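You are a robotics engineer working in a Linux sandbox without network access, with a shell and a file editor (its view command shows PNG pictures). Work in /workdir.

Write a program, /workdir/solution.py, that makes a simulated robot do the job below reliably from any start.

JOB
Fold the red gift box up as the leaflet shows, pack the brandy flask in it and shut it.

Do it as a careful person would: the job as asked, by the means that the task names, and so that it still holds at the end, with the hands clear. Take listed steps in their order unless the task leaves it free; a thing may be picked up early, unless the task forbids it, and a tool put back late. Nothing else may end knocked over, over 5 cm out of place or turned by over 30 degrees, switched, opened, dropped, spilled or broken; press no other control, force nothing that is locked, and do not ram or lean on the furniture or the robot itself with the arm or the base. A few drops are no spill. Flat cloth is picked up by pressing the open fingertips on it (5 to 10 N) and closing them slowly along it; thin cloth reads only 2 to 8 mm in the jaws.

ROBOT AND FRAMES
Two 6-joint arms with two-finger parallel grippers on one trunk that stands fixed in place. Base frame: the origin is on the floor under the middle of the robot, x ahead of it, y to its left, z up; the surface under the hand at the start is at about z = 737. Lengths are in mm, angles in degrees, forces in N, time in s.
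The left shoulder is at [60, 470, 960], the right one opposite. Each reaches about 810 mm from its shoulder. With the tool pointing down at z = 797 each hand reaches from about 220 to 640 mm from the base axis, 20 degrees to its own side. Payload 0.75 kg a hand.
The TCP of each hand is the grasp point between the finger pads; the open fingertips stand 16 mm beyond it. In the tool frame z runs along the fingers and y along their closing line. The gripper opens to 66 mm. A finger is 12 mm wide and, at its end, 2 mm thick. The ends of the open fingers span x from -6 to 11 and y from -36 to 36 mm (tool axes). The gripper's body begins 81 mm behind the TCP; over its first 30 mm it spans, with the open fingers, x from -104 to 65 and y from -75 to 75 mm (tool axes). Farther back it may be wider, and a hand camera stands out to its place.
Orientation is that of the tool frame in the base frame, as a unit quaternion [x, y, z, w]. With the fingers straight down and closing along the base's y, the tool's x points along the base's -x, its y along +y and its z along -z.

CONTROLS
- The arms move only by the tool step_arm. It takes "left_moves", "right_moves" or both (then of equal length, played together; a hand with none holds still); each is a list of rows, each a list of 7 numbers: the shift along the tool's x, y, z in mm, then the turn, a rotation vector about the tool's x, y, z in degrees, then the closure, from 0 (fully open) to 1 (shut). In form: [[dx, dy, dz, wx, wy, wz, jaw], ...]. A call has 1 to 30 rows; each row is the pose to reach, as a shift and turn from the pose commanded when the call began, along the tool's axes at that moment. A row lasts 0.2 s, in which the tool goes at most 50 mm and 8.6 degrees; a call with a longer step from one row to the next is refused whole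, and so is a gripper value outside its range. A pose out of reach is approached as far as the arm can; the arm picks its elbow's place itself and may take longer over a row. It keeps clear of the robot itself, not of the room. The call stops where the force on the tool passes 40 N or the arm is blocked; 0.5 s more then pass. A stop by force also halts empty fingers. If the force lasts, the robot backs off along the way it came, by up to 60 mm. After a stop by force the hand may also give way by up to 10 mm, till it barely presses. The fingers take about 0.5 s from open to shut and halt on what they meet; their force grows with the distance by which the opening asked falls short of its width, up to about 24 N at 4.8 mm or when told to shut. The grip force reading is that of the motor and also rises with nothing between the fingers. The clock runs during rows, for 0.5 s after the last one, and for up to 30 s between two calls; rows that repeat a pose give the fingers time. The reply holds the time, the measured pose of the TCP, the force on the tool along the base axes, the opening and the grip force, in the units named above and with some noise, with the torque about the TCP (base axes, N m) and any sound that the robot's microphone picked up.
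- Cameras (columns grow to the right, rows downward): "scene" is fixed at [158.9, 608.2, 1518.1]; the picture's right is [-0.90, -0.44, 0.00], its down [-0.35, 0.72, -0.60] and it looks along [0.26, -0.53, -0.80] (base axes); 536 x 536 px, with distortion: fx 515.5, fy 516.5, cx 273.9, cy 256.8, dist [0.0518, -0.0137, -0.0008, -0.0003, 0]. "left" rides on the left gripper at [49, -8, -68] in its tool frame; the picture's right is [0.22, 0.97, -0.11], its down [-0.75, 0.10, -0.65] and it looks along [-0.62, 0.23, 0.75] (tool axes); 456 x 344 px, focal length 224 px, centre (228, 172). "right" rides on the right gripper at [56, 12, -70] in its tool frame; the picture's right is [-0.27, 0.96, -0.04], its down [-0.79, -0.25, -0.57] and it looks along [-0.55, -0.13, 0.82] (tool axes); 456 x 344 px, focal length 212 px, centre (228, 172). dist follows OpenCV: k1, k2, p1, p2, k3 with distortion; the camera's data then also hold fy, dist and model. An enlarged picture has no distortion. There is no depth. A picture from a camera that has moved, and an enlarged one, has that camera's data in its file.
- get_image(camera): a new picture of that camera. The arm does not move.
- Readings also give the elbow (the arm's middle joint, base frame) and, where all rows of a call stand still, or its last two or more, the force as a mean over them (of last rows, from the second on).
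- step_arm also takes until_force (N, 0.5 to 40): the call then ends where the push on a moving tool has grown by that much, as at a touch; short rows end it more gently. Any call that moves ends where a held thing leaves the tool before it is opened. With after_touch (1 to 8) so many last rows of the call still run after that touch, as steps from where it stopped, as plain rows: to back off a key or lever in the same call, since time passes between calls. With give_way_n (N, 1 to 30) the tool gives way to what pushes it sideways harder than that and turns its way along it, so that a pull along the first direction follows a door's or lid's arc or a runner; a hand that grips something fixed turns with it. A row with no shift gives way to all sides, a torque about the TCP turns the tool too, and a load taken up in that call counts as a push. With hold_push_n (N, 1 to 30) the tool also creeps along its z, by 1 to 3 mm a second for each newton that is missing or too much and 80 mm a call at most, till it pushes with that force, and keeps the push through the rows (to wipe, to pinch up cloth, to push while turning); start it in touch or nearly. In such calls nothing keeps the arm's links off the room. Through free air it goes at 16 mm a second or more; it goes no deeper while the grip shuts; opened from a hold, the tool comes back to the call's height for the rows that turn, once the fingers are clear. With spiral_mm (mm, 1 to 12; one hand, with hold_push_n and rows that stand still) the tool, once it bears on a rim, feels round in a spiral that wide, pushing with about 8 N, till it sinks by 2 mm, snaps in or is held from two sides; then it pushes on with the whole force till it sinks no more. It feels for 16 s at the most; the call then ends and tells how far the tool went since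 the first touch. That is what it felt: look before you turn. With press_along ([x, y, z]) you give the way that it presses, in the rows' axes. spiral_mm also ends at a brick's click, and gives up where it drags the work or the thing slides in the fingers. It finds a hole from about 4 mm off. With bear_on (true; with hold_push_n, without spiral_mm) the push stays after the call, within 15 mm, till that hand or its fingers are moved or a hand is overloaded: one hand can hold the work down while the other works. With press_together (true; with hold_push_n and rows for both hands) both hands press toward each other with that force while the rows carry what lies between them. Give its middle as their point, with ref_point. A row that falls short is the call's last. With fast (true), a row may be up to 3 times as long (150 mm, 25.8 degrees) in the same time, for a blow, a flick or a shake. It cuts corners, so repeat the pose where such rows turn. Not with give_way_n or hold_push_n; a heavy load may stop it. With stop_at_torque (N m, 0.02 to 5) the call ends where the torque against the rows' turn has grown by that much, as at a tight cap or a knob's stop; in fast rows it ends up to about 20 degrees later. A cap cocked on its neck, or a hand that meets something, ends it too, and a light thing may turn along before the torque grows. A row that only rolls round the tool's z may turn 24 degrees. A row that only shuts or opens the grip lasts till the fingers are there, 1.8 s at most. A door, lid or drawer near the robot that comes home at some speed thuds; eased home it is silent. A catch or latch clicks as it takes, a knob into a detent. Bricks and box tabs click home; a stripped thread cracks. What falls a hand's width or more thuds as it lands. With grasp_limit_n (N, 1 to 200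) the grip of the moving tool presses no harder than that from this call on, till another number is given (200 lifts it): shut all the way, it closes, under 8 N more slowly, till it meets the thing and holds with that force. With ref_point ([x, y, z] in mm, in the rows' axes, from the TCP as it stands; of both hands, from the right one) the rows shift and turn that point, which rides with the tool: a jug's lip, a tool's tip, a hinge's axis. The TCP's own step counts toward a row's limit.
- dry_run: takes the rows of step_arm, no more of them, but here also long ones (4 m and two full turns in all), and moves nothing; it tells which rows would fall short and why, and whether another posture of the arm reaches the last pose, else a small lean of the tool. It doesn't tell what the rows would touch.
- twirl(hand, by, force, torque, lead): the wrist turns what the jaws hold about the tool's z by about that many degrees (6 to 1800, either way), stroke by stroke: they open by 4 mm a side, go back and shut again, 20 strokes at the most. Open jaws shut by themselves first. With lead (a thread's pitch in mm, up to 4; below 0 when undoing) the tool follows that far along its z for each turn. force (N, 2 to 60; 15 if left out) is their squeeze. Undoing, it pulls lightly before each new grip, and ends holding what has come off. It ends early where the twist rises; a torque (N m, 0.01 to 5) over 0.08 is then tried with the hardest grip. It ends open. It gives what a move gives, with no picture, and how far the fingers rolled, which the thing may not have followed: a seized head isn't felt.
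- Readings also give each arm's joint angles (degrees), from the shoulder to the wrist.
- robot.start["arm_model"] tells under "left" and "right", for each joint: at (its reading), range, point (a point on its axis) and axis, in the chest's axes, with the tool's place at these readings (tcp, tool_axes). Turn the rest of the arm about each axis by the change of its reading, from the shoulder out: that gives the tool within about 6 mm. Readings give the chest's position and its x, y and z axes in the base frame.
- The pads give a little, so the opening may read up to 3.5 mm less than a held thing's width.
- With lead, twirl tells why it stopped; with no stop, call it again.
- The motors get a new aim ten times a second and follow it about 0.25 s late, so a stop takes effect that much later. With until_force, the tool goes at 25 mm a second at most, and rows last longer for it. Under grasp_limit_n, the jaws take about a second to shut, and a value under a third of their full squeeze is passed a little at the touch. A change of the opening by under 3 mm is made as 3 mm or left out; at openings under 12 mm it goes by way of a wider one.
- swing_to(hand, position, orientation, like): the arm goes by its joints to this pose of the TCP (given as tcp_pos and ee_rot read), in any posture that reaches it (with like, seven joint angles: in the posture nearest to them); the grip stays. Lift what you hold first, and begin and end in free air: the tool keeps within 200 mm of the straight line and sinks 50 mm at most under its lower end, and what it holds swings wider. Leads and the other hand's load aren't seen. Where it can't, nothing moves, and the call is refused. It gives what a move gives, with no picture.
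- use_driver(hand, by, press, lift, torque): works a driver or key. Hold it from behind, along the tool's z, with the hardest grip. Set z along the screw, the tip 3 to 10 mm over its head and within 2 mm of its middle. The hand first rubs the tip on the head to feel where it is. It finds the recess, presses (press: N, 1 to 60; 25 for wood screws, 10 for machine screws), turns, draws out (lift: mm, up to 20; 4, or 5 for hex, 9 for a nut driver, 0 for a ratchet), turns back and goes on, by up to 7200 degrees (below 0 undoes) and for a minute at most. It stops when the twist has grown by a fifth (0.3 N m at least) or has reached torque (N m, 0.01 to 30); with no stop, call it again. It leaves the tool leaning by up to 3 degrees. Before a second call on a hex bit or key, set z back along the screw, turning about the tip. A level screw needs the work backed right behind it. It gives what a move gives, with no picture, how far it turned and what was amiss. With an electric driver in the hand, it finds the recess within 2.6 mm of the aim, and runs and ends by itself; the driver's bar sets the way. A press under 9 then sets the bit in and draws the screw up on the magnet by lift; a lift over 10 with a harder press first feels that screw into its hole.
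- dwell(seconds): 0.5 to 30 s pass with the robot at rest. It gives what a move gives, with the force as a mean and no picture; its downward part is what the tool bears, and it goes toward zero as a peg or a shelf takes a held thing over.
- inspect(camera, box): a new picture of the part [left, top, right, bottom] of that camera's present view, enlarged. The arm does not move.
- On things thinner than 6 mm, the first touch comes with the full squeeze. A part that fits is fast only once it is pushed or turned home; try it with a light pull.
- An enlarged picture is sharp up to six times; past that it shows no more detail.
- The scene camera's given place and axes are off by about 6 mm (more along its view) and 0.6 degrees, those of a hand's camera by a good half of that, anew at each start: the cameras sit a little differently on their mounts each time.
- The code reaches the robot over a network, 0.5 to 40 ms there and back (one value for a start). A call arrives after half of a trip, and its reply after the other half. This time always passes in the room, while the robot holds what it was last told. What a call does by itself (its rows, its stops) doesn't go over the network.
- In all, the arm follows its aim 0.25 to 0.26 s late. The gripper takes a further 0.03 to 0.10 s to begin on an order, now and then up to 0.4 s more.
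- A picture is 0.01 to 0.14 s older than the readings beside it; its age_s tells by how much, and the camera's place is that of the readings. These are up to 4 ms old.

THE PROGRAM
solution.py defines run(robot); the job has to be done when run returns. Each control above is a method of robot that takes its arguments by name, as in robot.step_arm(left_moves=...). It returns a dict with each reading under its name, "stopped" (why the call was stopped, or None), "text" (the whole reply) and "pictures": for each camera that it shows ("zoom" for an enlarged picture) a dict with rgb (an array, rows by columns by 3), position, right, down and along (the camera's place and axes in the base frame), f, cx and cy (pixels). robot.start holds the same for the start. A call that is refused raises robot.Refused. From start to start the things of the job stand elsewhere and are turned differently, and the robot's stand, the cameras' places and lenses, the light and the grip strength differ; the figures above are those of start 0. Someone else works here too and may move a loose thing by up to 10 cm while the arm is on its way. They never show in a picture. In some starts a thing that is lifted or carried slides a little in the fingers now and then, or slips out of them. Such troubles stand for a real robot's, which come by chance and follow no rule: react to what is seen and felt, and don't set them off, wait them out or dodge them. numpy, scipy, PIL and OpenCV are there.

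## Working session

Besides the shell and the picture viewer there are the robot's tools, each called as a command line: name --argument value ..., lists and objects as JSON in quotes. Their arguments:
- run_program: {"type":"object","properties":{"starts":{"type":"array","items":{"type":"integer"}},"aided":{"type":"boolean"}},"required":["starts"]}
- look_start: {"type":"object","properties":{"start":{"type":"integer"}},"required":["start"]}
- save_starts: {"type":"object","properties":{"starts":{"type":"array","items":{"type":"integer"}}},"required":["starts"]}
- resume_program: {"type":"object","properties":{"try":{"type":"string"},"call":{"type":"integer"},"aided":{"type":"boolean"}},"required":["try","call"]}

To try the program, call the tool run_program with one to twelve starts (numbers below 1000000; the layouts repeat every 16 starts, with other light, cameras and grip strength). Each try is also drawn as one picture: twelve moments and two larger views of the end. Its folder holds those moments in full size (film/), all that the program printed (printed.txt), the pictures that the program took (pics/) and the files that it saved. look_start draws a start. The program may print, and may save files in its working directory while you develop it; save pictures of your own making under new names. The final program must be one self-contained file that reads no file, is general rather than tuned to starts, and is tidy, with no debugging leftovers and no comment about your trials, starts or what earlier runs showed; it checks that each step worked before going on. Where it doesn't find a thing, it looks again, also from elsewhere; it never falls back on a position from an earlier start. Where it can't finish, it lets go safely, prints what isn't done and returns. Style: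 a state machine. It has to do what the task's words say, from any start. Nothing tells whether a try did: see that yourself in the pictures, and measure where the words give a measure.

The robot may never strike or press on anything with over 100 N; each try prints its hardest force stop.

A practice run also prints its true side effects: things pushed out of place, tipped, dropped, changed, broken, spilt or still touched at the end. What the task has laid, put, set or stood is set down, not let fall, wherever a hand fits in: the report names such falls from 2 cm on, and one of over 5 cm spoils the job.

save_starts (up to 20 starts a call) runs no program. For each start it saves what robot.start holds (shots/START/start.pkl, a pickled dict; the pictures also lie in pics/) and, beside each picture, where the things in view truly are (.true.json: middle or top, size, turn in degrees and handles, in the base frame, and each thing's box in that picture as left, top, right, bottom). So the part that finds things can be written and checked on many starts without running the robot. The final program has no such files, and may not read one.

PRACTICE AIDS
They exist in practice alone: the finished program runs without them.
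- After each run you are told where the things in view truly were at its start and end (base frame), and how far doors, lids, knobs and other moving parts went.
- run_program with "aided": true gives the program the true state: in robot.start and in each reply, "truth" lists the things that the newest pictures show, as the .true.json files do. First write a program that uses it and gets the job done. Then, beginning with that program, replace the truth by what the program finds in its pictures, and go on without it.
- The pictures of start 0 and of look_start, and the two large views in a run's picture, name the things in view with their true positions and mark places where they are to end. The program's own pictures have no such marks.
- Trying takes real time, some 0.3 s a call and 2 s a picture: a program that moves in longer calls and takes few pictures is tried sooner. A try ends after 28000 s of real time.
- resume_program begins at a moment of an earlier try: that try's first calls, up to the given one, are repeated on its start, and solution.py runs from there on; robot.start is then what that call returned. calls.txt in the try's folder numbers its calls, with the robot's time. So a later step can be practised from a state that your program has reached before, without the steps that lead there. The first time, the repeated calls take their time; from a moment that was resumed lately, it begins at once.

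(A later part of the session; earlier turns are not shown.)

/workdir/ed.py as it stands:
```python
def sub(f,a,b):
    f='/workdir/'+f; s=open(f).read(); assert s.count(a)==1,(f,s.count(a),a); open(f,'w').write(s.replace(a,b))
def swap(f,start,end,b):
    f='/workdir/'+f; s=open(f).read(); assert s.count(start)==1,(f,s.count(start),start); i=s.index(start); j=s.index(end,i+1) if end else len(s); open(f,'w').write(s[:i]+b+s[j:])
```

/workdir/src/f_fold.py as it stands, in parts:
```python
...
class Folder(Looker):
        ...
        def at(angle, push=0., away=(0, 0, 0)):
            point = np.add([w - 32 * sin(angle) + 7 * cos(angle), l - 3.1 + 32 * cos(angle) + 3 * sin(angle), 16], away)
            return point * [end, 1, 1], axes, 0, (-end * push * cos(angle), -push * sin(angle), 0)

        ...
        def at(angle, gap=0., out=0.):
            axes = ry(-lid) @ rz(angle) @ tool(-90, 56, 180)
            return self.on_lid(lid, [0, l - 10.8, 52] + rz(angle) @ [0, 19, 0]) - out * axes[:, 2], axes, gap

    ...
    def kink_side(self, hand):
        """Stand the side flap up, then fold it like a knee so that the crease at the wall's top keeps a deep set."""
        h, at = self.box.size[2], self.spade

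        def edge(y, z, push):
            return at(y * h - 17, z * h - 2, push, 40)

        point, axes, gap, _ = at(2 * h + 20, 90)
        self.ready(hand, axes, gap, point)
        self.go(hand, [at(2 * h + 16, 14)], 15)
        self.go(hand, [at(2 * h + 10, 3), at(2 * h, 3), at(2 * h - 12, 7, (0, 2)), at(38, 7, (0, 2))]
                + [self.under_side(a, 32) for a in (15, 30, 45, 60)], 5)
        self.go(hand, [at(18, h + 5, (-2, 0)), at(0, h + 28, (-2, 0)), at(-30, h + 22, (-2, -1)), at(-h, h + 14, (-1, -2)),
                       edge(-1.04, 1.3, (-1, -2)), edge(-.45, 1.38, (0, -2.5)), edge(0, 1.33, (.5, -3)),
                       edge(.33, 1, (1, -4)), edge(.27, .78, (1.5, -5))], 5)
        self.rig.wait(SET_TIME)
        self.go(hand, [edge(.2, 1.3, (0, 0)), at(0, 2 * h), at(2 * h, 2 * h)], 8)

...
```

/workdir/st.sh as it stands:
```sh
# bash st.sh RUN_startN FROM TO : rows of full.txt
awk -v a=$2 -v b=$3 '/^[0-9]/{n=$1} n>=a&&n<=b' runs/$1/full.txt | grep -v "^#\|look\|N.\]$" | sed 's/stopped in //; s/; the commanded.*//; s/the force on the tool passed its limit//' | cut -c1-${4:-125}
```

```bash
cd /workdir && bash st.sh 077_start164 270 285 120; for s in 175 166 160 162; do echo == $s; grep "kink_side+1[26]\|raise_side+[81]" runs/077_start$s/full.txt | head -10 | sed -E 's/[lr] -[45][0-9],[0-9]+,[0-9]+ g[23] F[0-9]+//' | cut -c1-100; done; grep "kink_side+1[26]\|raise_side+[81]" runs/077_start161/full.txt | sed -n '7,14p' | sed -E 's/[lr] -[45][0-9],[0-9]+,[0-9]+ g[23] F[0-9]+//' | cut -c1-100
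```

```text
271 hold+14 [0 8 0] t0 l -57,42,22 g4 F6
272 ready+1 [0 8 0] t0 l -57,42,22 g3 F5 r -15,195,116 g66 F8
273 kink_side+9 [0 8 0] t0 l -57,42,22 g3 F6 r -16,191,43 g66 F8
274 kink_side+10 ro=45 [ 1 11 1] t0 l -56,44,21 g3 F5 r -16,96,56 g66 F11
275 kink_side+12 rbe=95 rfe=117 ri=-2 ro=92 rt=-5 [ 3 42 5] t1 l -51,56,15 g3 F6 r -8,49,70 g40 F11
  TEXT 276 ['row 1 (right hand): the held thing left the tool
276 kink_side+12 rbe=90 rfe=93 [ 1 39 4] t1 l -53,56,15 g3 F1 r -11,51,70 g40 F3
277 kink_side+12 [ 2 38 4] t1 l -53,55,15 g3 F6 r -10,52,70 g40 F10
278 kink_side+12 rbe=74 ri=3 ro=50 rt=-0 [-1 35 2] t2 l -55,53,16 g3 F5 r -14,92,40 g39 F8
279 kink_side+15 [-1 35 3] t2 l -55,53,16 g3 F5 r -14,91,40 g39 F9
280 kink_side+16 ri=5 rt=2 [-1 35 2] t2 l -55,53,16 g3 F4 r -14,174,120 g66 F11
282 ready+1 [-1 35 2] t2 l -55,53,16 g3 F5 r -16,181,113 g41 F5
283 raise_side+7 [-1 35 2] t2 l -55,53,16 g3 F5 r -17,181,35 g41 F8
284 raise_side+8 [-1 35 2] t2 l -55,53,16 g3 F5 r -24,121,24 g41 F10
285 raise_side+10 rbe=88 ro=86 [-1 35 3] t2 l -55,53,16 g3 F4 r -24,83,55 g41 F7
== 175
303 kink_side+12 rbe=78 ri=22 ro=68 rt=75 [2 0 0] t0  r -17,41,75 g39 F10
304 kink_side+12 back=72 ri=26 ro=37 rt=90 [2 0 0] t0  r -17,66,70 g36 F29
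306 kink_side+16 back=76 rbe=69 ri=13 ro=40 rt=52 [2 0 0] t0  r -14,166,115 g66 F9
309 raise_side+8 rbe=88 ro=69 rt=88 [2 0 0] t0  r -20,117,30 g39 F15
310 raise_side+10 rbe=94 ro=90 rt=50 [2 0 0] t0  r -22,86,49 g38 F9
371 kink_side+12 li=19 lo=66 lt=82 [ 0 -1 0] t0 l -17,44,73 g40 F10 
372 kink_side+12 front=92 lfe=97 lo=8 lt=115 [ 0 -1 0] t0 l -13,77,56 g37 F23 
374 kink_side+16 lfe=75 li=8 lt=67 [-1 4 2] t1 l -14,166,116 g66 F10 
377 raise_side+8 lfe=87 li=14 lo=21 lt=115 [-1 3 2] t0 l -21,121,24 g38 F9 
378 raise_side+10 lbe=90 lfe=93 li=8 lo=91 lt=68 [-1 2 1] t0 l -20,89,49 g38 F10 
== 166
281 kink_side+12 ri=20 ro=71 rt=76 [-0 -1 -0] t0  r -17,36,75 g40 F10
282 kink_side+12 ro=-0 rt=126 [-0 -1 -0] t0  r -17,80,48 g40 F8
284 kink_side+16 ri=8 ro=18 rt=75 [-0 -1 -0] t0  r -15,169,120 g66 F9
287 raise_side+8 rbe=96 ro=43 rt=105 [-0 -1 -0] t0  r -19,122,26 g40 F9
288 raise_side+10 ro=87 rt=71 [-0 -1 -0] t0  r -19,86,51 g40 F10
336 kink_side+12 li=16 lo=71 lt=80 [-1 1 -1] t0 l -17,35,76 g40 F9 
337 kink_side+12 lo=-0 lt=133 [-1 1 -1] t0 l -16,81,47 g40 F7 
339 kink_side+16 li=6 lo=19 lt=80 [-1 1 -1] t0 l -15,169,120 g66 F10 
342 raise_side+8 lbe=94 lo=38 lt=112 [-1 1 -1] t0 l -20,123,25 g40 F14 
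343 raise_side+10 lbe=90 lo=90 lt=81 [-0 1 -1] t0 l -21,85,52 g40 F10 
== 160
258 kink_side+12 front=89 ri=17 ro=85 rt=68 [3 4 1] t1  r -18,20,82 g39 F10
259 kink_side+12 ro=-0 rt=123 [3 5 2] t0  r -15,82,55 g38 F10
261 kink_side+16 ri=7 ro=19 rt=72 [3 5 2] t0  r -14,180,130 g66 F9
264 raise_side+8 ro=43 rt=105 [3 5 2] t0  r -22,125,26 g44 F10
265 raise_side+10 ro=85 rt=73 [3 5 2] t0  r -21,84,60 g44 F8
314 kink_side+12 li=17 lo=83 lt=70 [ 1 -1 -0] t0 l -18,22,82 g39 F10 
315 kink_side+12 lfe=94 lo=-0 lt=131 [ 1 -1 -0] t0 l -17,83,51 g39 F7 
317 kink_side+16 li=7 lo=20 lt=78 [ 1 -0 -0] t0 l -14,180,130 g66 F7 
320 raise_side+8 lbe=96 lo=37 lt=112 [ 1 -0 -0] t0 l -19,129,27 g44 F14 
321 raise_side+10 lbe=91 lo=90 lt=78 [ 1 -0 -0] t0 l -19,86,58 g45 F10 
== 162
275 kink_side+12 rfe=89 ri=18 ro=88 rt=65 [-2 1 -1] t0  r -17,8,85 g40 F10
276 kink_side+12 ro=-0 rt=130 [-2 1 -1] t0  r -16,77,53 g40 F7
278 kink_side+16 ri=7 ro=17 rt=77 [-2 1 -1] t0  r -14,178,136 g66 F10
281 raise_side+8 rbe=108 ro=44 rt=109 [-2 1 -1] t0  r -19,121,30 g46 F15
282 raise_side+10 rbe=101 rfe=89 ro=89 rt=75 [-2 1 -1] t0  r -20,78,62 g46 F7
333 kink_side+12 li=18 lo=90 lt=64 [-3 -1 -0] t0 l -18,7,85 g40 F9 
334 kink_side+12 lo=-0 lt=128 [-3 -1 -0] t0 l -18,75,53 g39 F8 
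336 kink_side+16 li=8 lt=75 [-3 -1 -0] t0 l -14,179,136 g66 F9 
339 raise_side+8 lbe=96 lfe=96 lo=38 lt=112 [-3 -1 -0] t0 l -19,126,27 g47 F17 
340 raise_side+10 lbe=90 lfe=92 lo=90 lt=76 [-3 -1 -0] t0 l -21,77,62 g47 F8 
349 kink_side+12 lo=-0 lt=129 [-0 -1 -0] t0 l -16,79,47 g39 F8 
351 kink_side+16 li=8 lo=18 lt=76 [-0 -0 -0] t0 l -14,166,117 g66 F9 
354 raise_side+8 lbe=108 lo=45 lt=109 [-0 -0 -0] t0 l -19,120,26 g39 F13 
355 raise_side+10 lbe=95 lo=88 lt=72 [-0 -0 -0] t0 l -19,86,50 g38 F10 
401 raise_side+8 [0 0 0] t0  r -22,118,39 g39 F7
402 raise_side+10 rbe=90 ro=90 [0 0 0] t0  r -20,85,50 g39 F9
```

```bash
cd /workdir && cat > e.py <<'EOF'
from ed import *
f='src/f_fold.py'
sub(f,"return at(y * h - 17, z * h - 2, push, 40)","return at(y * h - 17, h + z, push, 40)")
sub(f,'''                       edge(-1.04, 1.3, (-1, -2)), edge(-.45, 1.38, (0, -2.5)), edge(0, 1.33, (.5, -3)),
                       edge(.33, 1, (1, -4)), edge(.27, .78, (1.5, -5))], 5)''','''                       edge(-1.04, 15, (-1, -2)), edge(-.45, 21, (0, -2)), edge(0, 20, (.5, -2.5)), edge(.45, 11, (1, -3)),
                       edge(.55, -2, (1, -4)), edge(.27, -13, (1.5, -5))], 5)''')
sub(f,"edge(.2, 1.3, (0, 0))","edge(.3, 13, (0, 0))")
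EOF
python e.py; bash st.sh 077_start164 234 270 130 | grep -v "ready\|withdraw" | cut -c1-110 | tail -22; grep -h "kink_side+9" runs/077_start*/full.txt | sed -E 's/[lr] -1[0-9],[0-9]+,[0-9]+ g66 F[0-9]+//' | cut -c16-60 | paste - -
```

```text
234 pinch+1 [ 0 9 -2] t2 l -56,42,34 g3 F5
235 take_front_wall+16 [ 6 13 2] t1 l -54,44,31 g4 F10
236 hold+14 [ 4 14 3] t0 l -56,44,28 g4 F11
242 wipe_ear+11 [1 1 1] t0 l -58,33,28 g4 F11 r -85,123,16 g0 F7
243 wipe_ear+12 rfe=157 [1 2 1] t0 l -58,33,28 g4 F10 r -36,66,18 g0 F8
244 wipe_ear+13 [1 2 1] t0 l -58,33,27 g4 F11 r -36,66,18 g0 F8
245 wipe_ear+14 rfe=92 [1 2 1] t0 l -58,33,27 g4 F11 r -30,183,85 g0 F10
250 hold+14 [-0 9 -0] t0 l -58,42,26 g3 F5
252 wipe_ear+11 [-0 9 -0] t0 l -58,42,26 g3 F5 r 93,122,18 g0 F10
253 wipe_ear+12 back=76 rbe=118 [ 4 15 3] t0 l -56,45,25 g4 F6 r 41,68,18 g0 F11
254 wipe_ear+13 [ 4 16 3] t0 l -56,45,25 g4 F3 r 42,67,17 g0 F11
255 wipe_ear+14 rbe=69 [ 4 16 3] t0 l -56,45,25 g4 F5 r 32,184,86 g0 F11
260 hold+14 [-0 9 0] t0 l -57,41,25 g3 F10
262 wipe_ear+11 [-0 9 0] t0 l -57,42,24 g3 F6 r 86,123,17 g0 F10
263 wipe_ear+12 back=72 rbe=126 [ 2 14 2] t0 l -56,45,24 g4 F3 r 41,67,18 g0 F10
264 wipe_ear+13 [ 2 14 2] t0 l -56,45,23 g4 F3 r 41,67,18 g0 F11
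265 wipe_ear+14 rbe=74 [ 2 14 2] t0 l -56,45,23 g4 F3 r 31,183,85 g0 F11
 [ 1 0 -0] t0 l -55,42,12 g3 F9 	 [-0 -0 -0] t0  r -53,42,22 g2 F16
 [-0 -1 0] t0 l -50,38,18 g2 F12 	 [-0 -0 -0] t0  r -49,32,23 g2 F9
 [-3 -0 -1] t0 l -56,33,25 g2 F14 	 [-3 -0 -0] t0  r -54,33,27 g2 F13
 [ 1 1 -0] t0 l -53,33,27 g2 F8 	 [ 1 -0 0] t0  r -54,36,26 g2 F11
 [0 8 0] t0 l -57,42,22 g3 F6 	 [1 0 1] t0 l -55,34,21 g2 F16 
 [ 0 0 -0] t0  r -56,43,18 g2 F13	 [-0 -1 -0] t0 l -50,39,18 g2 F16 
 [-1 1 -1] t0  r -49,38,21 g2 F13	 [ 1 -2 1] t0 l -53,38,21 g3 F13 
 [ 0 -0 -0] t0  r -54,40,24 g2 F14	 [-1 -0 -1] t0 l -54,35,21 g3 F12 
 [-2 -0 -0] t0  r -52,37,24 g2 F15	 [ 1 0 -0] t0 l -50,36,24 g2 F11 
 [ 1 -1 0] t0  r -51,39,23 g2 F15	 [3 3 2] t0 l -53,41,14 g4 F14 
 [ 1 -1 1] t0  r -53,42,26 g2 F10	 [ 1 -1 0] t0 l -49,39,10 g2 F15 
 [ 0 -1 0] t0  r -50,40,16 g2 F14	
```

```bash
cd /workdir && wc -l src/*.py && cat src/d_vision.py
```

```text
  195 src/a_kin.py
  157 src/b_model.py
  214 src/c_motion.py
  354 src/d_vision.py
  137 src/e_look.py
  429 src/f_fold.py
  155 src/g_plan.py
  344 src/h_job.py
 1985 total


# ---------------------------------------------------------------- seeing

CELL = 5.
TABLE_X, TABLE_Y = np.meshgrid(np.arange(0, 900, CELL), np.arange(-650, 650, CELL), indexing='ij')
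TABLE_Z = 740.
RED = .16            # how much redder than the table the card is at the least
LEAFLET_WIDTH = 420.
FLASK_HEIGHT = 25.
Place = namedtuple('Place', 'origin yaw')


def sample(picture, pixels):
    """The picture's values at a grid of pixels; zero beyond its ends."""
    return cv2.remap(picture, np.clip(pixels, -9, 9999).astype(np.float32), None, cv2.INTER_LINEAR)


def table_points(z):
    return np.dstack([TABLE_X, TABLE_Y, np.full(TABLE_X.shape, z)])


def picture_pose(picture):
    return np.array(picture['position']), np.column_stack([picture[key] for key in ('right', 'down', 'along')])


class Eye:
    """A camera on an arm or in the room, with the error of its stated place."""

    def __init__(self, name, start, arm):
        self.arm = arm
        self.error = np.zeros(6)
        picture = start['pictures'][name]
        first = self.view(picture, read_joints(name, start) if arm else None)
        self.mount, self.focal, self.centre, self.size = first.mount, first.focal, first.centre, first.rgb.shape[1::-1]
        self.sight = self.mount[1] @ [0, -sin(22), cos(22)]

    def pose(self, joints, mount):
        position, axes = mount[0] + self.error[:3], turn(self.error[3:]) @ mount[1]
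        if self.arm is None:
            return position, axes
        tip, hand_axes = self.arm.pose(joints)
        return tip + hand_axes @ (position - TCP_TO_TIP), hand_axes @ axes

    def view(self, picture, joints):
        position, axes = picture_pose(picture)
        if self.arm:
            tcp, hand_axes = forward(self.arm.hand, joints)
            position, axes = (position - tcp) @ hand_axes, hand_axes.T @ axes
        return View(picture, self, joints, (position, axes))

    def frame(self, joints, points):
        """The part of the whole picture that shows the points, or None if they are out of sight."""
        position, axes = self.pose(joints, self.mount)
        local = (points - position) @ axes
        pixels = self.centre + self.focal * local[:, :2] / np.maximum(local[:, 2:], 1)
        low, high = np.clip([pixels.min(0) - 12, pixels.max(0) + 12], 0, self.size)
        return np.r_[low, high].astype(int).tolist() if (high - low).min() > 30 else None


class View:
    """A picture with the best knowledge of where it was taken from."""

    def __init__(self, picture, eye, joints, mount):
        self.eye, self.joints, self.mount = eye, joints, mount
        self.rgb = cv2.GaussianBlur(picture['rgb'].astype(np.float32), (0, 0), .7)
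        self.focal, self.centre = picture['f'], np.array([picture['cx'], picture['cy']]) - .5
        self.dark = .4 * np.percentile(self.rgb[::4, ::4, 0], 90)
        red, green = self.rgb[..., 0], self.rgb[..., 1]
        pale = green >= .7 * np.percentile(green, 95)
        red = red * np.median((green[pale] + 1) / (red[pale] + 1))
        self.tint = red - 1.1 * green
        self.excess = (red - green) / (red + green + 20) - RED
        frame = np.uint8((green < .6 * np.median(green[pale])) & (self.excess < -RED / 2))
        self.excess[cv2.dilate(cv2.erode(frame, np.ones((15, 15))), np.ones((21, 21))) > 0] = 0
        self.locate()

    def hide(self, clouds):
        """Leave out the parts of the picture that the hulls of these clouds of points cover."""
        for cloud in clouds:
            ahead = cloud[(cloud - self.position) @ self.axes[:, 2] > 10]
            if len(ahead) > 2:
                cv2.fillConvexPoly(self.excess, cv2.convexHull(np.int32(self.project(ahead))), 0)

    def locate(self):
        self.position, self.axes = self.eye.pose(self.joints, self.mount)

    def project(self, points):
        local = (points - self.position) @ self.axes
        return self.centre + self.focal * local[..., :2] / np.maximum(local[..., 2:], .01)

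    def colours(self, pixels):
        return sample(self.rgb, pixels)

    def evidence(self, pixels):
        """1 where the picture is red, -1 where it is not, 0 where the robot is in the way."""
        return np.clip(sample(self.excess, pixels) / .1, -1, 1)


Match = namedtuple('Match', 'numbers lifts pixels normals weights sought')


def visible_rim(view, box, rim):
    """The rim points at which the red must end in this view: at the box's outline, or at the pale cut edge of the card.

    Also gives the way from the card's middle to that end, the direction beyond it and the room there.
    """
    rays = (view.position - rim.points) / norm(view.position - rim.points)[:, None]
    facing, edge_on = np.sum(rays * rim.normals, 1), np.sum(rays * rim.outward, 1)
    face = np.where(facing > -.12, 1, -1)[:, None]
    beyond = face * (rim.outward * facing[:, None] - rim.normals * edge_on[:, None]) / np.hypot(facing, edge_on)[:, None]
    lifts = np.where(rim.cut[:, None], face * rim.normals, beyond) * CARD / 2
    outline, bare = (np.isinf(box.hits(view.position, rim.points + step * beyond, rim.panels)) for step in (5, -5))
    room = np.where(outline, 5, rim.cut * edge_on * CARD / 2)
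    points = rim.points + lifts * np.where(outline, 1, -1)[:, None]
    shown = (room > .6) & ((points - view.position) @ view.axes[:, 2] > 40) & ((np.abs(facing) > .12) | rim.cut & ~bare)
    shown &= (view.evidence(view.project(points[:, None] + 4 * beyond[:, None] * [[-1], [1]])) != 0).all(1)
    shown &= box.hits(view.position, points, rim.panels) > norm(points - view.position) - 2
    return np.flatnonzero(shown), lifts[shown], beyond[shown], room[shown]


def match_box(view, box, reach):
    """For each visible point of the box's rim, the edge in the picture within `reach` mm of it."""
    rim = box.rim()
    numbers, lifts, beyond, room = visible_rim(view, box, rim)
    if len(numbers) < 2:
        return None
    points = rim.points[numbers] + lifts
    pixels, scales = view.project(points), (points - view.position) @ view.axes[:, 2] / view.focal
    along = view.project(points + np.cross(rim.normals, rim.outward)[numbers]) - pixels
    normals = along[:, ::-1] * [1, -1] / norm(along)[:, None]
    normals *= np.sign(np.sum((view.project(points + beyond) - pixels) * normals, 1))[:, None]
    strides = normals * np.maximum(reach / scales / 20, .25)[:, None]
    line = pixels[:, None] + strides[:, None] * np.arange(-24, 25)[:, None]
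    inside, outside = ((normals * length[:, None])[:, None] for length in (1 + 2 / scales, room * (.4 + 1 / scales)))
    tint = sample(view.tint, line)
    drops = tint[:, :-4] - tint[:, 4:]
    inner, outer = sample(view.excess, line - inside), sample(view.excess, line + outside)
    fitting = (inner > 0) & (outer != 0) & (outer + RED < (inner + RED) * np.where(room < 5, .8, .6)[:, None])
    scores = drops[:, 2:-2] * fitting[:, 4:-4] / (1 + (np.arange(-20, 21) / 25) ** 2)
    best, rows = scores.argmax(1), np.arange(len(line))
    before, peak, after = (drops[rows, best + i] for i in (0, 2, 4))
    steps = best - 20 + np.clip((after - before) / np.maximum(2 * peak - before - after, 1e-6), -2, 2)
    found = scores.max(1) > 4
    parts = (numbers, lifts, pixels + strides * steps[:, None], normals * scales[:, None], 1 / (1 + scales ** 2 / 2))
    return Match(*(part[found] for part in parts), len(numbers))


def fit(views, build, values, spreads, reaches):
    """Adjust the values until the thing built from them lies on the edges in the pictures.

    Returns the values, how uncertain each still is, and the misses in each view that shows the thing.
    """
    moved = np.zeros(len(values))
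    for reach in reaches:
        thing = build(values + moved * spreads)
        matches = {view: found for view in views if (found := match_box(view, thing, reach))}

        def misses(change):
            points = build(values + (moved + change) * spreads).rim().points
            return [np.sum((view.project(points[m.numbers] + m.lifts) - m.pixels) * m.normals, 1)
                    for view, m in matches.items()]

        miss = np.concatenate([[], *misses(0)])
        slopes = np.column_stack([np.concatenate([[], *misses(change)]) - miss for change in np.eye(len(values)) / 100]) * 100
        change = np.zeros(len(values))
        for _ in range(8):
            weights = np.concatenate([[], *(m.weights for m in matches.values())])
            weights /= (4 + reach ** 2 / 8) * (1 + ((miss + slopes @ change) / (reach / 4)) ** 2) ** 2
            firmness = (slopes.T * weights) @ slopes + np.eye(len(values))
            change = -np.linalg.solve(firmness, slopes.T @ (weights * miss) + moved)
        moved += change
    return values + moved * spreads, spreads * np.sqrt(np.diag(np.linalg.inv(firmness))), dict(zip(matches, misses(0)))


def calibrate(views, eyes, blank):
    """Fit the errors of both arms and of all cameras, and the flat blank's place and size, to the pictures."""
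    errors = [eye.error for eye in eyes.values()]
    spreads = [np.repeat([3, .4] if eye.arm else [8, .7], 3) for eye in eyes.values()]
    for hand in HANDS:
        errors += [eyes[hand].arm.offsets, eyes[hand].arm.shift]
        spreads += [[2, 1, 1, 4, 2, 4], [3, 3, 3]]

    def build(values):
        for error, part in zip(errors, np.split(values[7:], np.cumsum([len(error) for error in errors]))):
            error[:] = part
        for view in views:
            view.locate()
        return Box(values[:3], values[3], values[4:7])

    values, _, misses = fit(views, build, np.concatenate([blank.origin, [blank.yaw], blank.size, *errors]),
                            np.concatenate([[20, 20, 8, 5, 8, 7, 4], *spreads]), (60, 50, 40, 30, 20, 14, 10, 6, 4, 4))
    return build(values), misses


def agreement(views, box):
    """In how many places the rim is seen where it should be, and how many of its points are not."""
    matches = [match for view in views if (match := match_box(view, box, 4))]
    return np.array([sum(len(np.unique(match.pixels // 12, axis=0)) for match in matches),
                     sum(match.sought - len(match.numbers) for match in matches)])


def refine_box(views, box, spreads, reaches):
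    """Fit the box's place, and the creases that have a spread, to the pictures."""
    def build(values):
        return box.moved(*values[:3]).folded(zip(spreads, values[3:]))

    values = np.r_[box.origin[:2], box.yaw, [box.angles[crease] for crease in spreads]]
    return build(fit(views, build, values, np.r_[8, 8, 4, list(spreads.values())], reaches)[0])


def frame_score(view, box):
    """The share of the pale frame printed on the lid that shows where it should be."""
    l, w, h = box.halves
    axes, origin = (part[1 + CREASES.index('lid')] for part in box.places())
    square = np.array([(side, along)[::order] for side in (-1, 1) for order in (-1, 1) for along in np.linspace(-.9, .9, 14)])
    shifts = np.reshape(np.mgrid[-2:3, -2:3].T, (-1, 1, 2)) + [2 * w + h - 1.9, 0]
    within, line, without = (sample(view.excess, view.project(
        origin - CARD / 2 * axes[:, 2] + (shifts + square * [w - 8.9 + grown, l - 19.6 + grown]) @ axes[:, :2].T)) for grown in (-3.5, 0, 3.5))
    return np.clip((np.minimum(within, without) - line) / .25, 0, 1).mean(1).max()


def measure_box(views, box, free, unsure):
    """The box that fits the pictures best: free creases may have crept, unsure ones may stand at any angle."""
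    spreads = {crease: 15 if crease in unsure else 6 for crease in (*free, *unsure)}
    box = refine_box(views, box, spreads, (20, 12, 7))
    for crease in unsure:
        start = box.angles[crease]
        angle = max(start + np.arange(-6 * ((start + 45) // 6), (94 if crease == 'lid' else 120) - start, 6), key=lambda angle:
                    agreement(views, box.folded({crease: angle})) @ [1, -1] - abs(angle - start) / 12)
        box = box.folded({crease: angle})
    if box.angles['back'] > 85 and 'lid' in spreads:
        scores = {angle: max(frame_score(view, box.folded({'lid': angle})) for view in views) for angle in range(30, 97)}
        if max(scores.values()) > .4:
            box = box.folded({'lid': max(scores, key=scores.get)})
            spreads['lid'] = .1
    return refine_box(views, box, spreads, (8, 5, 4))


def search_box(views, box):
    """The place near the last known one where all of the box falls on red in every picture."""
    rim = box.rim()
    points = (rim.points - 6 * rim.outward)[::3] - box.origin
    origins = box.origin + np.mgrid[-140:141:7, -140:141:7, 0:1].reshape(3, -1).T
    yaws = np.arange(-60, 61, 5)
    scores = np.array([sum(view.evidence(view.project(origins[:, None] + points @ rz(yaw).T)).mean(1) for view in views)
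                       for yaw in yaws])
    turned, shifted = np.unravel_index(scores.argmax(), scores.shape)
    return box.moved(*origins[shifted, :2], box.yaw + yaws[turned])


def best_overlay(seen, cell, radius, pattern, yaws):
    """The score, the cell and the yaw at which a pattern, a function of x and y, fits the layers of a map best."""
    ticks = np.arange(-radius, radius + cell, cell)
    x, y = np.meshgrid(ticks, ticks, indexing='ij')
    found = []
    for yaw in yaws:
        kernels = pattern(x * cos(yaw) + y * sin(yaw), y * cos(yaw) - x * sin(yaw))
        score = sum(cv2.filter2D(np.float32(layer), -1, np.float32(kernel), borderType=cv2.BORDER_CONSTANT)
                    for layer, kernel in zip(seen, kernels))
        found.append((score.max(), np.unravel_index(score.argmax(), score.shape), yaw))
    return max(found)


def contrast(inside, around):
    """Weights that take the mean inside a region less the mean of what is round it."""
    around = around & ~inside
    return inside / inside.sum() - around / around.sum()


def find_blank(views, z=TABLE_Z, size=USUAL_SIZE):
    """Search the whole table for the flat blank."""
    def pattern(x, y):
        shape = on_blank(size, x, y)
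        return [contrast(shape, cv2.dilate(np.uint8(shape), np.ones((9, 9))) > 0)]

    points = table_points(z)
    seen = np.clip(sum(view.evidence(view.project(points + UP * CARD)) for view in views), -1, 1)
    score, cell, yaw = best_overlay([seen], CELL, 300, pattern, range(-180, 180, 4))
    return Box(points[cell], yaw, size) if score > .7 else None


def flask_pattern(x, y):
    """A purple dot on a pale label on an amber body."""
    dot = np.hypot(x + 18.5, y)
    label = (np.abs(x + 18.5) < 31) & (np.abs(y) < 21.5)
    outside = np.maximum(np.abs(y) - np.clip(49 - x, 9, 27), np.abs(x) - 63)
    return contrast(dot < 8, dot < 12), contrast((outside < 0) & ~label, outside < 8)


def find_flask(views, z, near=None):
    """Search the whole table, or the surroundings of an earlier find, for the flask lying at height z."""
    cell = 2.5 if near is None else .5
    if near is None:
        x, y = np.mgrid[150:800:cell, -560:560:cell]
        yaws = range(-180, 180, 10)
    else:
        x, y = np.mgrid[-90:90:cell, -90:90:cell] + near.origin[:2, None, None]
        yaws = near.yaw + np.arange(-12, 13)
    points = np.dstack([x, y, np.full(x.shape, z)])
    layers, count = 0, .002
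    for view in views:
        red, green, blue = np.moveaxis(view.colours(view.project(points + UP * FLASK_HEIGHT)), -1, 0)
        rays = view.position - points
        lit = (np.maximum(red, blue) > .8 * view.dark) * (300 * rays[..., 2] / norm(rays) ** 2) ** 4
        purple = (np.minimum(blue, red) - green - np.maximum(red - 1.4 * blue, 0)) / (blue + green + 20)
        amber = (np.minimum(green + .3 * (red - green), 2 * green - blue) - blue) / (green + blue + 20)
        layers, count = layers + lit * np.clip([purple / .12, amber / .25 - .5], 0, 1), count + lit
    score, spot, yaw = best_overlay(layers / count, cell, 75, flask_pattern, yaws)
    return Place(points[spot], yaw) if score > .6 else None


def find_leaflet(views, z):
    """The middle and the yaw of the dark line where the leaflet stands on the table."""
    points = table_points(z)
    line, count = 0, 2
    for view in views:
        before, on, behind = (view.colours(view.project(points + [step, 0, 0]))[..., 1] for step in (-14, 0, 12))
        pale = np.all([view.evidence(view.project(points + [step, 0, 0])) < -.5 for step in (-14, 0, 12)], 0)
        line, count = line + pale * np.clip(np.minimum(before, behind) / (on + 1) - 1, 0, .2), count + pale

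    def pattern(x, y):
        weights = np.maximum(1 - np.abs(x) / CELL, 0) * (np.abs(y) < LEAFLET_WIDTH / 2)
        return [weights / weights.sum()]

    _, cell, yaw = best_overlay([line / count * (TABLE_X > 400)], CELL, 215, pattern, range(-40, 41))
    return Place(points[cell], yaw)


def find_table(views, blank):
    """For each cell, how far it is from the edge of the table; the table has the colour that is round the blank."""
    points = table_points(blank.origin[2])
    covered = on_blank(blank.size, *np.moveaxis(blank.local('left', points), -1, 0)[:2])
    away = distance_transform_edt(~covered) * CELL
    votes = 0
    for view in views:
        rgb = view.colours(view.project(points))
        lit, hue = rgb[..., 0] > view.dark, np.diff(np.log(rgb + 10))
        beside = lit & (away > 10) & (away < 50)
        if beside.sum() > 300:
            alike = (norm(hue - np.median(hue[beside], 0)) < .11) & (rgb[..., 1] > .7 * np.median(rgb[beside, 1]))
            votes += lit * np.where(alike, 1, -1)
    votes, fits = np.where(covered, .5, np.clip(votes / 3, -1, 1) - .2), []
    for yaw in range(-30, 31):
        x, y, _ = np.moveaxis((points - blank.origin) @ rz(yaw), -1, 0)
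        rooms = []
        for outward, band in ((-x, np.abs(y) < 400), (y, np.abs(x - 100) < 130), (-y, np.abs(x - 100) < 130)):
            sums = np.cumsum(np.histogram(outward[band], np.arange(0, 900, CELL), weights=votes[band])[0])
            rooms.append((sums.argmax() + 1) * CELL - outward)
        room = np.min(rooms, 0)
        fits.append((votes[room > 0].sum(), yaw, room))
    return max(fits)[2]
```

```bash
cd /workdir && cat src/h_job.py
```

```text
# ---------------------------------------------------------------- the job

class Job(Planner):
    """The states of the job.  Each does its step, checks it and returns the name of the next state."""

    def __init__(self, robot):
        super().__init__(robot)
        self.state = next(iter(STATES))
        self.visits = dict.fromkeys(STATES, 0)
        self.rolling = None       # where the flat blank is rolled
        self.holder = None        # the hand that holds the front wall
        self.put_down = None      # how to get rid of what the hands carry
        self.open_sides = ['right', 'left']

    def require(self, crease, low, high):
        if not low <= self.box.angles[crease] <= high:
            raise Trouble(f'the {crease} crease stands at {self.box.angles[crease]:.0f} degrees')

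    def lies_off(self, place, distance=15):
        return norm(self.box.origin - place.origin) > distance or abs(self.box.yaw - place.yaw) > 8

    def hold(self, hand, press=10):
        """Have this hand, or none, hold the box down by its front wall."""
        if self.holder not in (hand, None):
            self.leave_front_wall(self.holder, 20 if self.box.angles['right inner'] > 60 else 40)
            self.rest(self.holder)
            self.holder = None
        if hand is None:
            return
        fresh = self.holder is None
        if fresh:
            self.look(hand, {'front': 50} if 'front' in self.loose else {})
            self.take_front_wall(hand, self.work_place(False))
            self.holder = hand
        height = self.lower_tip(hand)[2] - 2.5
        self.go(hand, [self.wall_grip(91, height, 3), self.wall_grip(91, height, press)])
        if fresh:
            self.look(OTHER[hand])

    def flask_lies_at(self, place):
        return self.flask and norm(self.flask.origin - place.origin) < 15 and abs(wrap(self.flask.yaw - place.yaw)) < 12

    def pick_flask(self, grip):
        """Come down on the flask, unless it has been moved meanwhile; tell whether it is in the hand."""
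        hand, planned = grip.hand, self.flask
        self.look_at_flask(hand)
        if self.flask_lies_at(planned):
            planned = self.flask
            self.rig.travel(**{hand: raised(backed(flask_way(planned, grip, OPEN), 60), 70)})
            self.rig.go(hand, [raised(backed(flask_way(planned, grip, OPEN), 12), 20)], 15)
            self.rig.settle(hand)
            if grip.tilt < 30:
                self.glance_at_flask(hand)
            if self.flask_lies_at(planned):
                way = flask_way(self.flask, grip, OPEN)
                self.rig.go(hand, [raised(way, 20), way], 6)
                self.rig.grip(hand, 50, 40, 0, 0)
                if 47 < self.rig.gap(hand) < 59 and self.rig.now(hand).tip[2] < way.tip[2] + 6:
                    self.rig.arms[hand].loaded, self.flask = True, None
                    self.put_down = partial(self.set_flask_down, hand, way)
                    self.carry_flask(hand, [raised(self.rig.aim(hand), 16)])
                    return True
                self.rig.grip(hand, OPEN, OPEN, OPEN)
            self.rig.go(hand, [raised(backed(self.rig.aim(hand), 50), 60)], 15)
            self.flask = self.flask or planned
            self.look_at_flask(hand)
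        self.rest(hand)
        return False

    def carry_flask(self, hand, ways):
        self.rig.go(hand, [way._replace(push=2 * UP) for way in ways], 12)
        if self.rig.gap(hand) < 40:
            raise Trouble('the flask slipped out of the fingers')

    def set_flask_down(self, hand, way, gap=OPEN):
        if self.rig.gap(hand) > 40:
            above = raised(way, max(self.rig.aim(hand).tip[2] - way.tip[2], 6))
            self.carry_flask(hand, [above._replace(gap=0)])
            self.rig.go(hand, [raised(way, 6)._replace(gap=0, push=2 * UP), way._replace(gap=0, push=-UP)], 6)
        self.rig.arms[hand].loaded, self.put_down = False, None
        self.rig.grip(hand, gap, gap, gap)

    def seek_flask(self):
        self.flask = self.flask or find_flask(self.look_round(), self.box.origin[2])
        if self.flask is None:
            raise Trouble('the flask was not found')

    def flask_is_packed(self):
        if self.flask is None:
            return False
        return (np.abs(self.box.local('left', flask_points(self.flask))[:, :2]) < self.box.halves[1::-1] + 4).all()

    def move_flask_aside(self):
        grip, place = self.parking_move()
        if self.pick_flask(grip):
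            goal = flask_way(place, grip, 0)
            self.carry_flask(grip.hand, [raised(goal, 16)])
            self.set_flask_down(grip.hand, goal)
            self.flask = place
            self.rig.go(grip.hand, [raised(backed(flask_way(place, grip, OPEN), 40), 80)], 15)
            self.rest(grip.hand)

    def take_flap(self, hand):
        """Pin the blank with the other hand, see that it has stayed, and pinch its side flap."""
        other, before = OTHER[hand], self.box
        self.press_down(other, self.pin_spot(self.box, other)[0])
        self.look(hand)
        if self.lies_off(before):
            raise Trouble('the box has been moved')
        self.pinch_flap(hand)
        self.withdraw(other)
        self.rig.go(other, [backed(raised(self.rig.aim(other), 50), 70)], 15)

    def nudge_blank(self):
        hand, ways = self.nudge_route()
        self.rig.travel(**{hand: raised(ways[0], 90)})
        self.rig.go(hand, [raised(ways[0], 12)], 15)
        self.rig.go(hand, ways, 6)
        self.rig.go(hand, [raised(blend(ways[-1], ways[-2], .4), 4), raised(ways[-2], 90)._replace(push=0 * UP)])
        self.look(hand)
        self.rest(hand)

    def lift_off(self, hand):
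        """Open the fingers and draw them out, but not toward the robot's frame if that is near."""
        if self.rig.arms[hand].gap < max(12, self.rig.gap(hand) - 3):
            self.rig.grip(hand, *[min(self.rig.gap(hand) + 16, OPEN)] * 3)
        aim = self.rig.aim(hand)._replace(push=0 * UP)
        least = aim.tip + [15 - beam_distance(hand_points(*aim[:3])), -np.inf, 0]
        ways = backed(raised(aim, 15), 45), backed(raised(aim, 70), 90)
        self.rig.go(hand, [way._replace(tip=np.maximum(way.tip, least)) for way in ways])

    def let_go(self):
        """Put down what is carried, open the fingers and take both hands away."""
        with suppress(Trouble):
            if self.put_down:
                self.put_down()
        for hand in sorted(HANDS, key=lambda hand: hand == self.holder):
            self.rig.arms[hand].loaded = False
            low = self.rig.now(hand).tip[2] < TABLE_Z + 190
            for step in (self.withdraw, self.lift_off) * int(low) + (self.rest,):
                with suppress(Trouble):
                    step(hand)
        self.holder = self.put_down = None

    def advance(self):
        """Run the present state; after any trouble, let go and take stock before it is tried again."""
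        self.visits[self.state] += 1
        try:
            self.state = STATES[self.state](self)
        except Trouble as trouble:
            print(f'{self.state}: {trouble}')
            self.let_go()
            with suppress(Trouble):
                if self.box:
                    hand = 'left' if self.box.origin[1] > 100 else 'right'
                    self.look(hand, {crease: self.box.angles[crease] for crease in self.loose})
                    self.rest(hand)

    # ------------------------------------------------------------ states

    def find_things(self):
        self.survey()
        self.rolling = self.work_place(True)
        return 'clear the table'

    def clear_table(self):
        self.seek_flask()
        if self.flask_room(self.flask) > 0 and self.packing_grip(self.flask)[0] > 5:
            return 'fetch the blank'
        self.move_flask_aside()
        return 'clear the table'

    def fetch_blank(self):
        hand = max(HANDS, key=lambda hand: self.scoop_ease(self.box, hand))
        if self.scoop_ease(self.box, hand) < 8:
            self.nudge_blank()
            return 'fetch the blank'
        self.take_flap(hand)
        self.rest(OTHER[hand])
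        self.slide_blank(hand, self.slide_route(hand))
        self.look(hand, {hand + ' outer': 7, hand + ' inner': 8})
        return 'raise the long walls'

    def raise_long_walls(self):
        if self.lies_off(self.rolling, 35):
            return 'fetch the blank'
        first = min(HANDS, key=self.box.flap_lift)
        self.take_flap(first)
        self.pinch_flap(OTHER[first])
        self.box = self.box.moved(*self.rolling.origin[:2], 0)
        self.loose = [crease for crease in CREASES if not crease.endswith('top')]
        self.put_down = partial(self.lay_blank, self.work_place(False))
        self.roll_blank()
        self.put_down()
        self.put_down = None
        self.rest('left')
        self.look('right', {'front': 42, 'back': 75, 'lid': 2, 'left inner': 10, 'right inner': 10})
        self.require('front', 25, 100)
        self.require('back', 60, 100)
        return 'fold the left ears'

    def fold_ears(self, hand):
        for end, ear in ((-1, hand + ' front ear'), (1, hand + ' back ear')):
            for _ in range(3):
                if self.box.angles[ear] < 74:
                    self.hold(OTHER[hand])
                    self.wipe_ear(hand, end)
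                    self.look(hand, {ear: 88})
            self.require(ear, 70, 120)
        return 'fold the right ears' if hand == 'left' else 'fold the side walls'

    def fold_side(self):
        hand = self.open_sides[0]
        self.hold(OTHER[hand])
        locked = ['front', 'back', *(f'{hand} {crease}' for crease in ('outer', 'top', 'inner', 'front ear', 'back ear'))]
        if self.box.angles[hand + ' outer'] < 70:
            self.rig.heard = ''
            if self.box.angles[hand + ' inner'] < 55:
                self.kink_side(hand)
                self.box = self.box.folded({hand + ' outer': 20, hand + ' inner': 80})
            self.raise_side(hand)
        elif 'click' not in self.rig.heard:
            self.straddle_side(hand)
        if 'click' not in self.rig.heard:
            self.roll_side(hand)
            self.latch_side(hand)
        if 'click' not in self.rig.heard:
            self.open_sides.reverse()
            raise Trouble(f'the {hand} side wall did not click home')
        self.box = self.box.folded(dict.fromkeys(locked, 90))
        self.look(hand, {hand + ' outer': 90})
        self.require(hand + ' outer', 70, 110)
        self.press_home(hand)
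        self.box = self.box.folded(dict.fromkeys(locked, 90))
        self.loose = [crease for crease in self.loose if crease not in locked]
        self.open_sides.remove(hand)
        self.rig.heard = ''
        return 'fold the side walls' if self.open_sides else 'fold the tuck'

    def crease_tuck(self):
        self.hold('right', 15)
        self.look('left')
        self.fold_tuck('left')
        self.look('left', {'lid': -33, 'tuck': 72})
        self.require('lid', -50, -20)
        self.require('tuck', 55, 100)
        return 'fold the left wing'

    def crease_wing(self, hand):
        self.hold(OTHER[hand], 15)
        self.twist_wing(hand)
        self.look(hand, {hand + ' wing': 58})
        self.require(hand + ' wing', 42, 90)
        return 'fold the right wing' if hand == 'left' else 'pack the flask'

    def pack_flask(self):
        self.hold(None)
        self.seek_flask()
        if self.flask_is_packed():
            return 'guide the wings in'
        ease, grip = self.packing_grip(self.flask)
        if ease < 0:
            self.move_flask_aside()
        elif self.pick_flask(grip):
            def over(x, y, z, gap=0):
                place = Place(self.box.origin + self.box.side_axes('right') @ [x, y, CARD + z], self.box.yaw + 90 - grip.flip)
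                return flask_way(place, grip, gap)

            h = self.box.size[2]
            self.carry_flask('right', [over(-25, 240, 16)])
            self.put_down = partial(self.set_flask_down, 'right', over(-25, 240, -CARD))
            self.look('left')
            self.rest('left')
            self.carry_flask('right', [over(-25, 200, h + 22), over(-25, 0, h + 22), over(-8, 0, h + 5)])
            self.rig.settle('right')
            self.carry_flask('right', [over(0, 0, 12)])
            self.set_flask_down('right', over(1, 0, 0), 60)
            self.rig.go('right', [over(-8, 0, h + 10, 60)])
            self.flask = Place(self.box.origin, self.box.yaw + 90 - grip.flip)
            self.glance_at_flask('right')
            self.rig.go('right', [over(-40, 30, 100, 60), over(-40, 200, 130, 60)], 15)
        return 'pack the flask'

    def tuck_wings(self):
        self.look('right')
        if self.box.angles['lid'] < 0 and self.lies_off(self.work_place(False)):
            self.hold('right')
            self.hold(None)
            return 'guide the wings in'
        self.guide_wings()
        self.require('lid', 44, 70)
        self.set_lid()
        self.rest('left')
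        self.look('right', {'lid': 46, 'left wing': 86, 'right wing': 86})
        self.require('lid', 36, 95)
        return 'shut the lid'

    def shut_box(self):
        if self.box.angles['lid'] < 36:
            return 'guide the wings in'
        hand = max(HANDS, key=self.shutting_ease)
        self.back_up(OTHER[hand])
        self.look(hand)
        self.ready(hand, tool(-90, 22, 180), 30, (-40, 120, 170))
        if self.box.angles['lid'] < 68:
            self.insert_tuck(hand)
        self.press_lid(hand)
        self.withdraw(OTHER[hand], (15, 15, 20), (10, 150, 80))
        self.rest(*HANDS)
        self.box = self.box.folded({'tuck': 88, 'left wing': 88, 'right wing': 88})
        self.look('right', {'lid': 92})
        self.require('lid', 91.5 - self.visits[self.state], 100)
        return None


STATES = {'find the things': Job.find_things,
          'clear the table': Job.clear_table,
          'fetch the blank': Job.fetch_blank,
          'raise the long walls': Job.raise_long_walls,
          'fold the left ears': lambda job: job.fold_ears('left'),
          'fold the right ears': lambda job: job.fold_ears('right'),
          'fold the side walls': Job.fold_side,
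          'fold the tuck': Job.crease_tuck,
          'fold the left wing': lambda job: job.crease_wing('left'),
          'fold the right wing': lambda job: job.crease_wing('right'),
          'pack the flask': Job.pack_flask,
          'guide the wings in': Job.tuck_wings,
          'shut the lid': Job.shut_box}

MOST_VISITS = 7


def run(robot):
    job = Job(robot)
    try:
        while job.state and job.visits[job.state] < MOST_VISITS:
            job.advance()
    finally:
        job.let_go()
    if job.state:
        names = list(STATES)
        print('Not done:', ', '.join(names[names.index(job.state):]))
    else:
        print('The flask is packed and the box is shut.')
```

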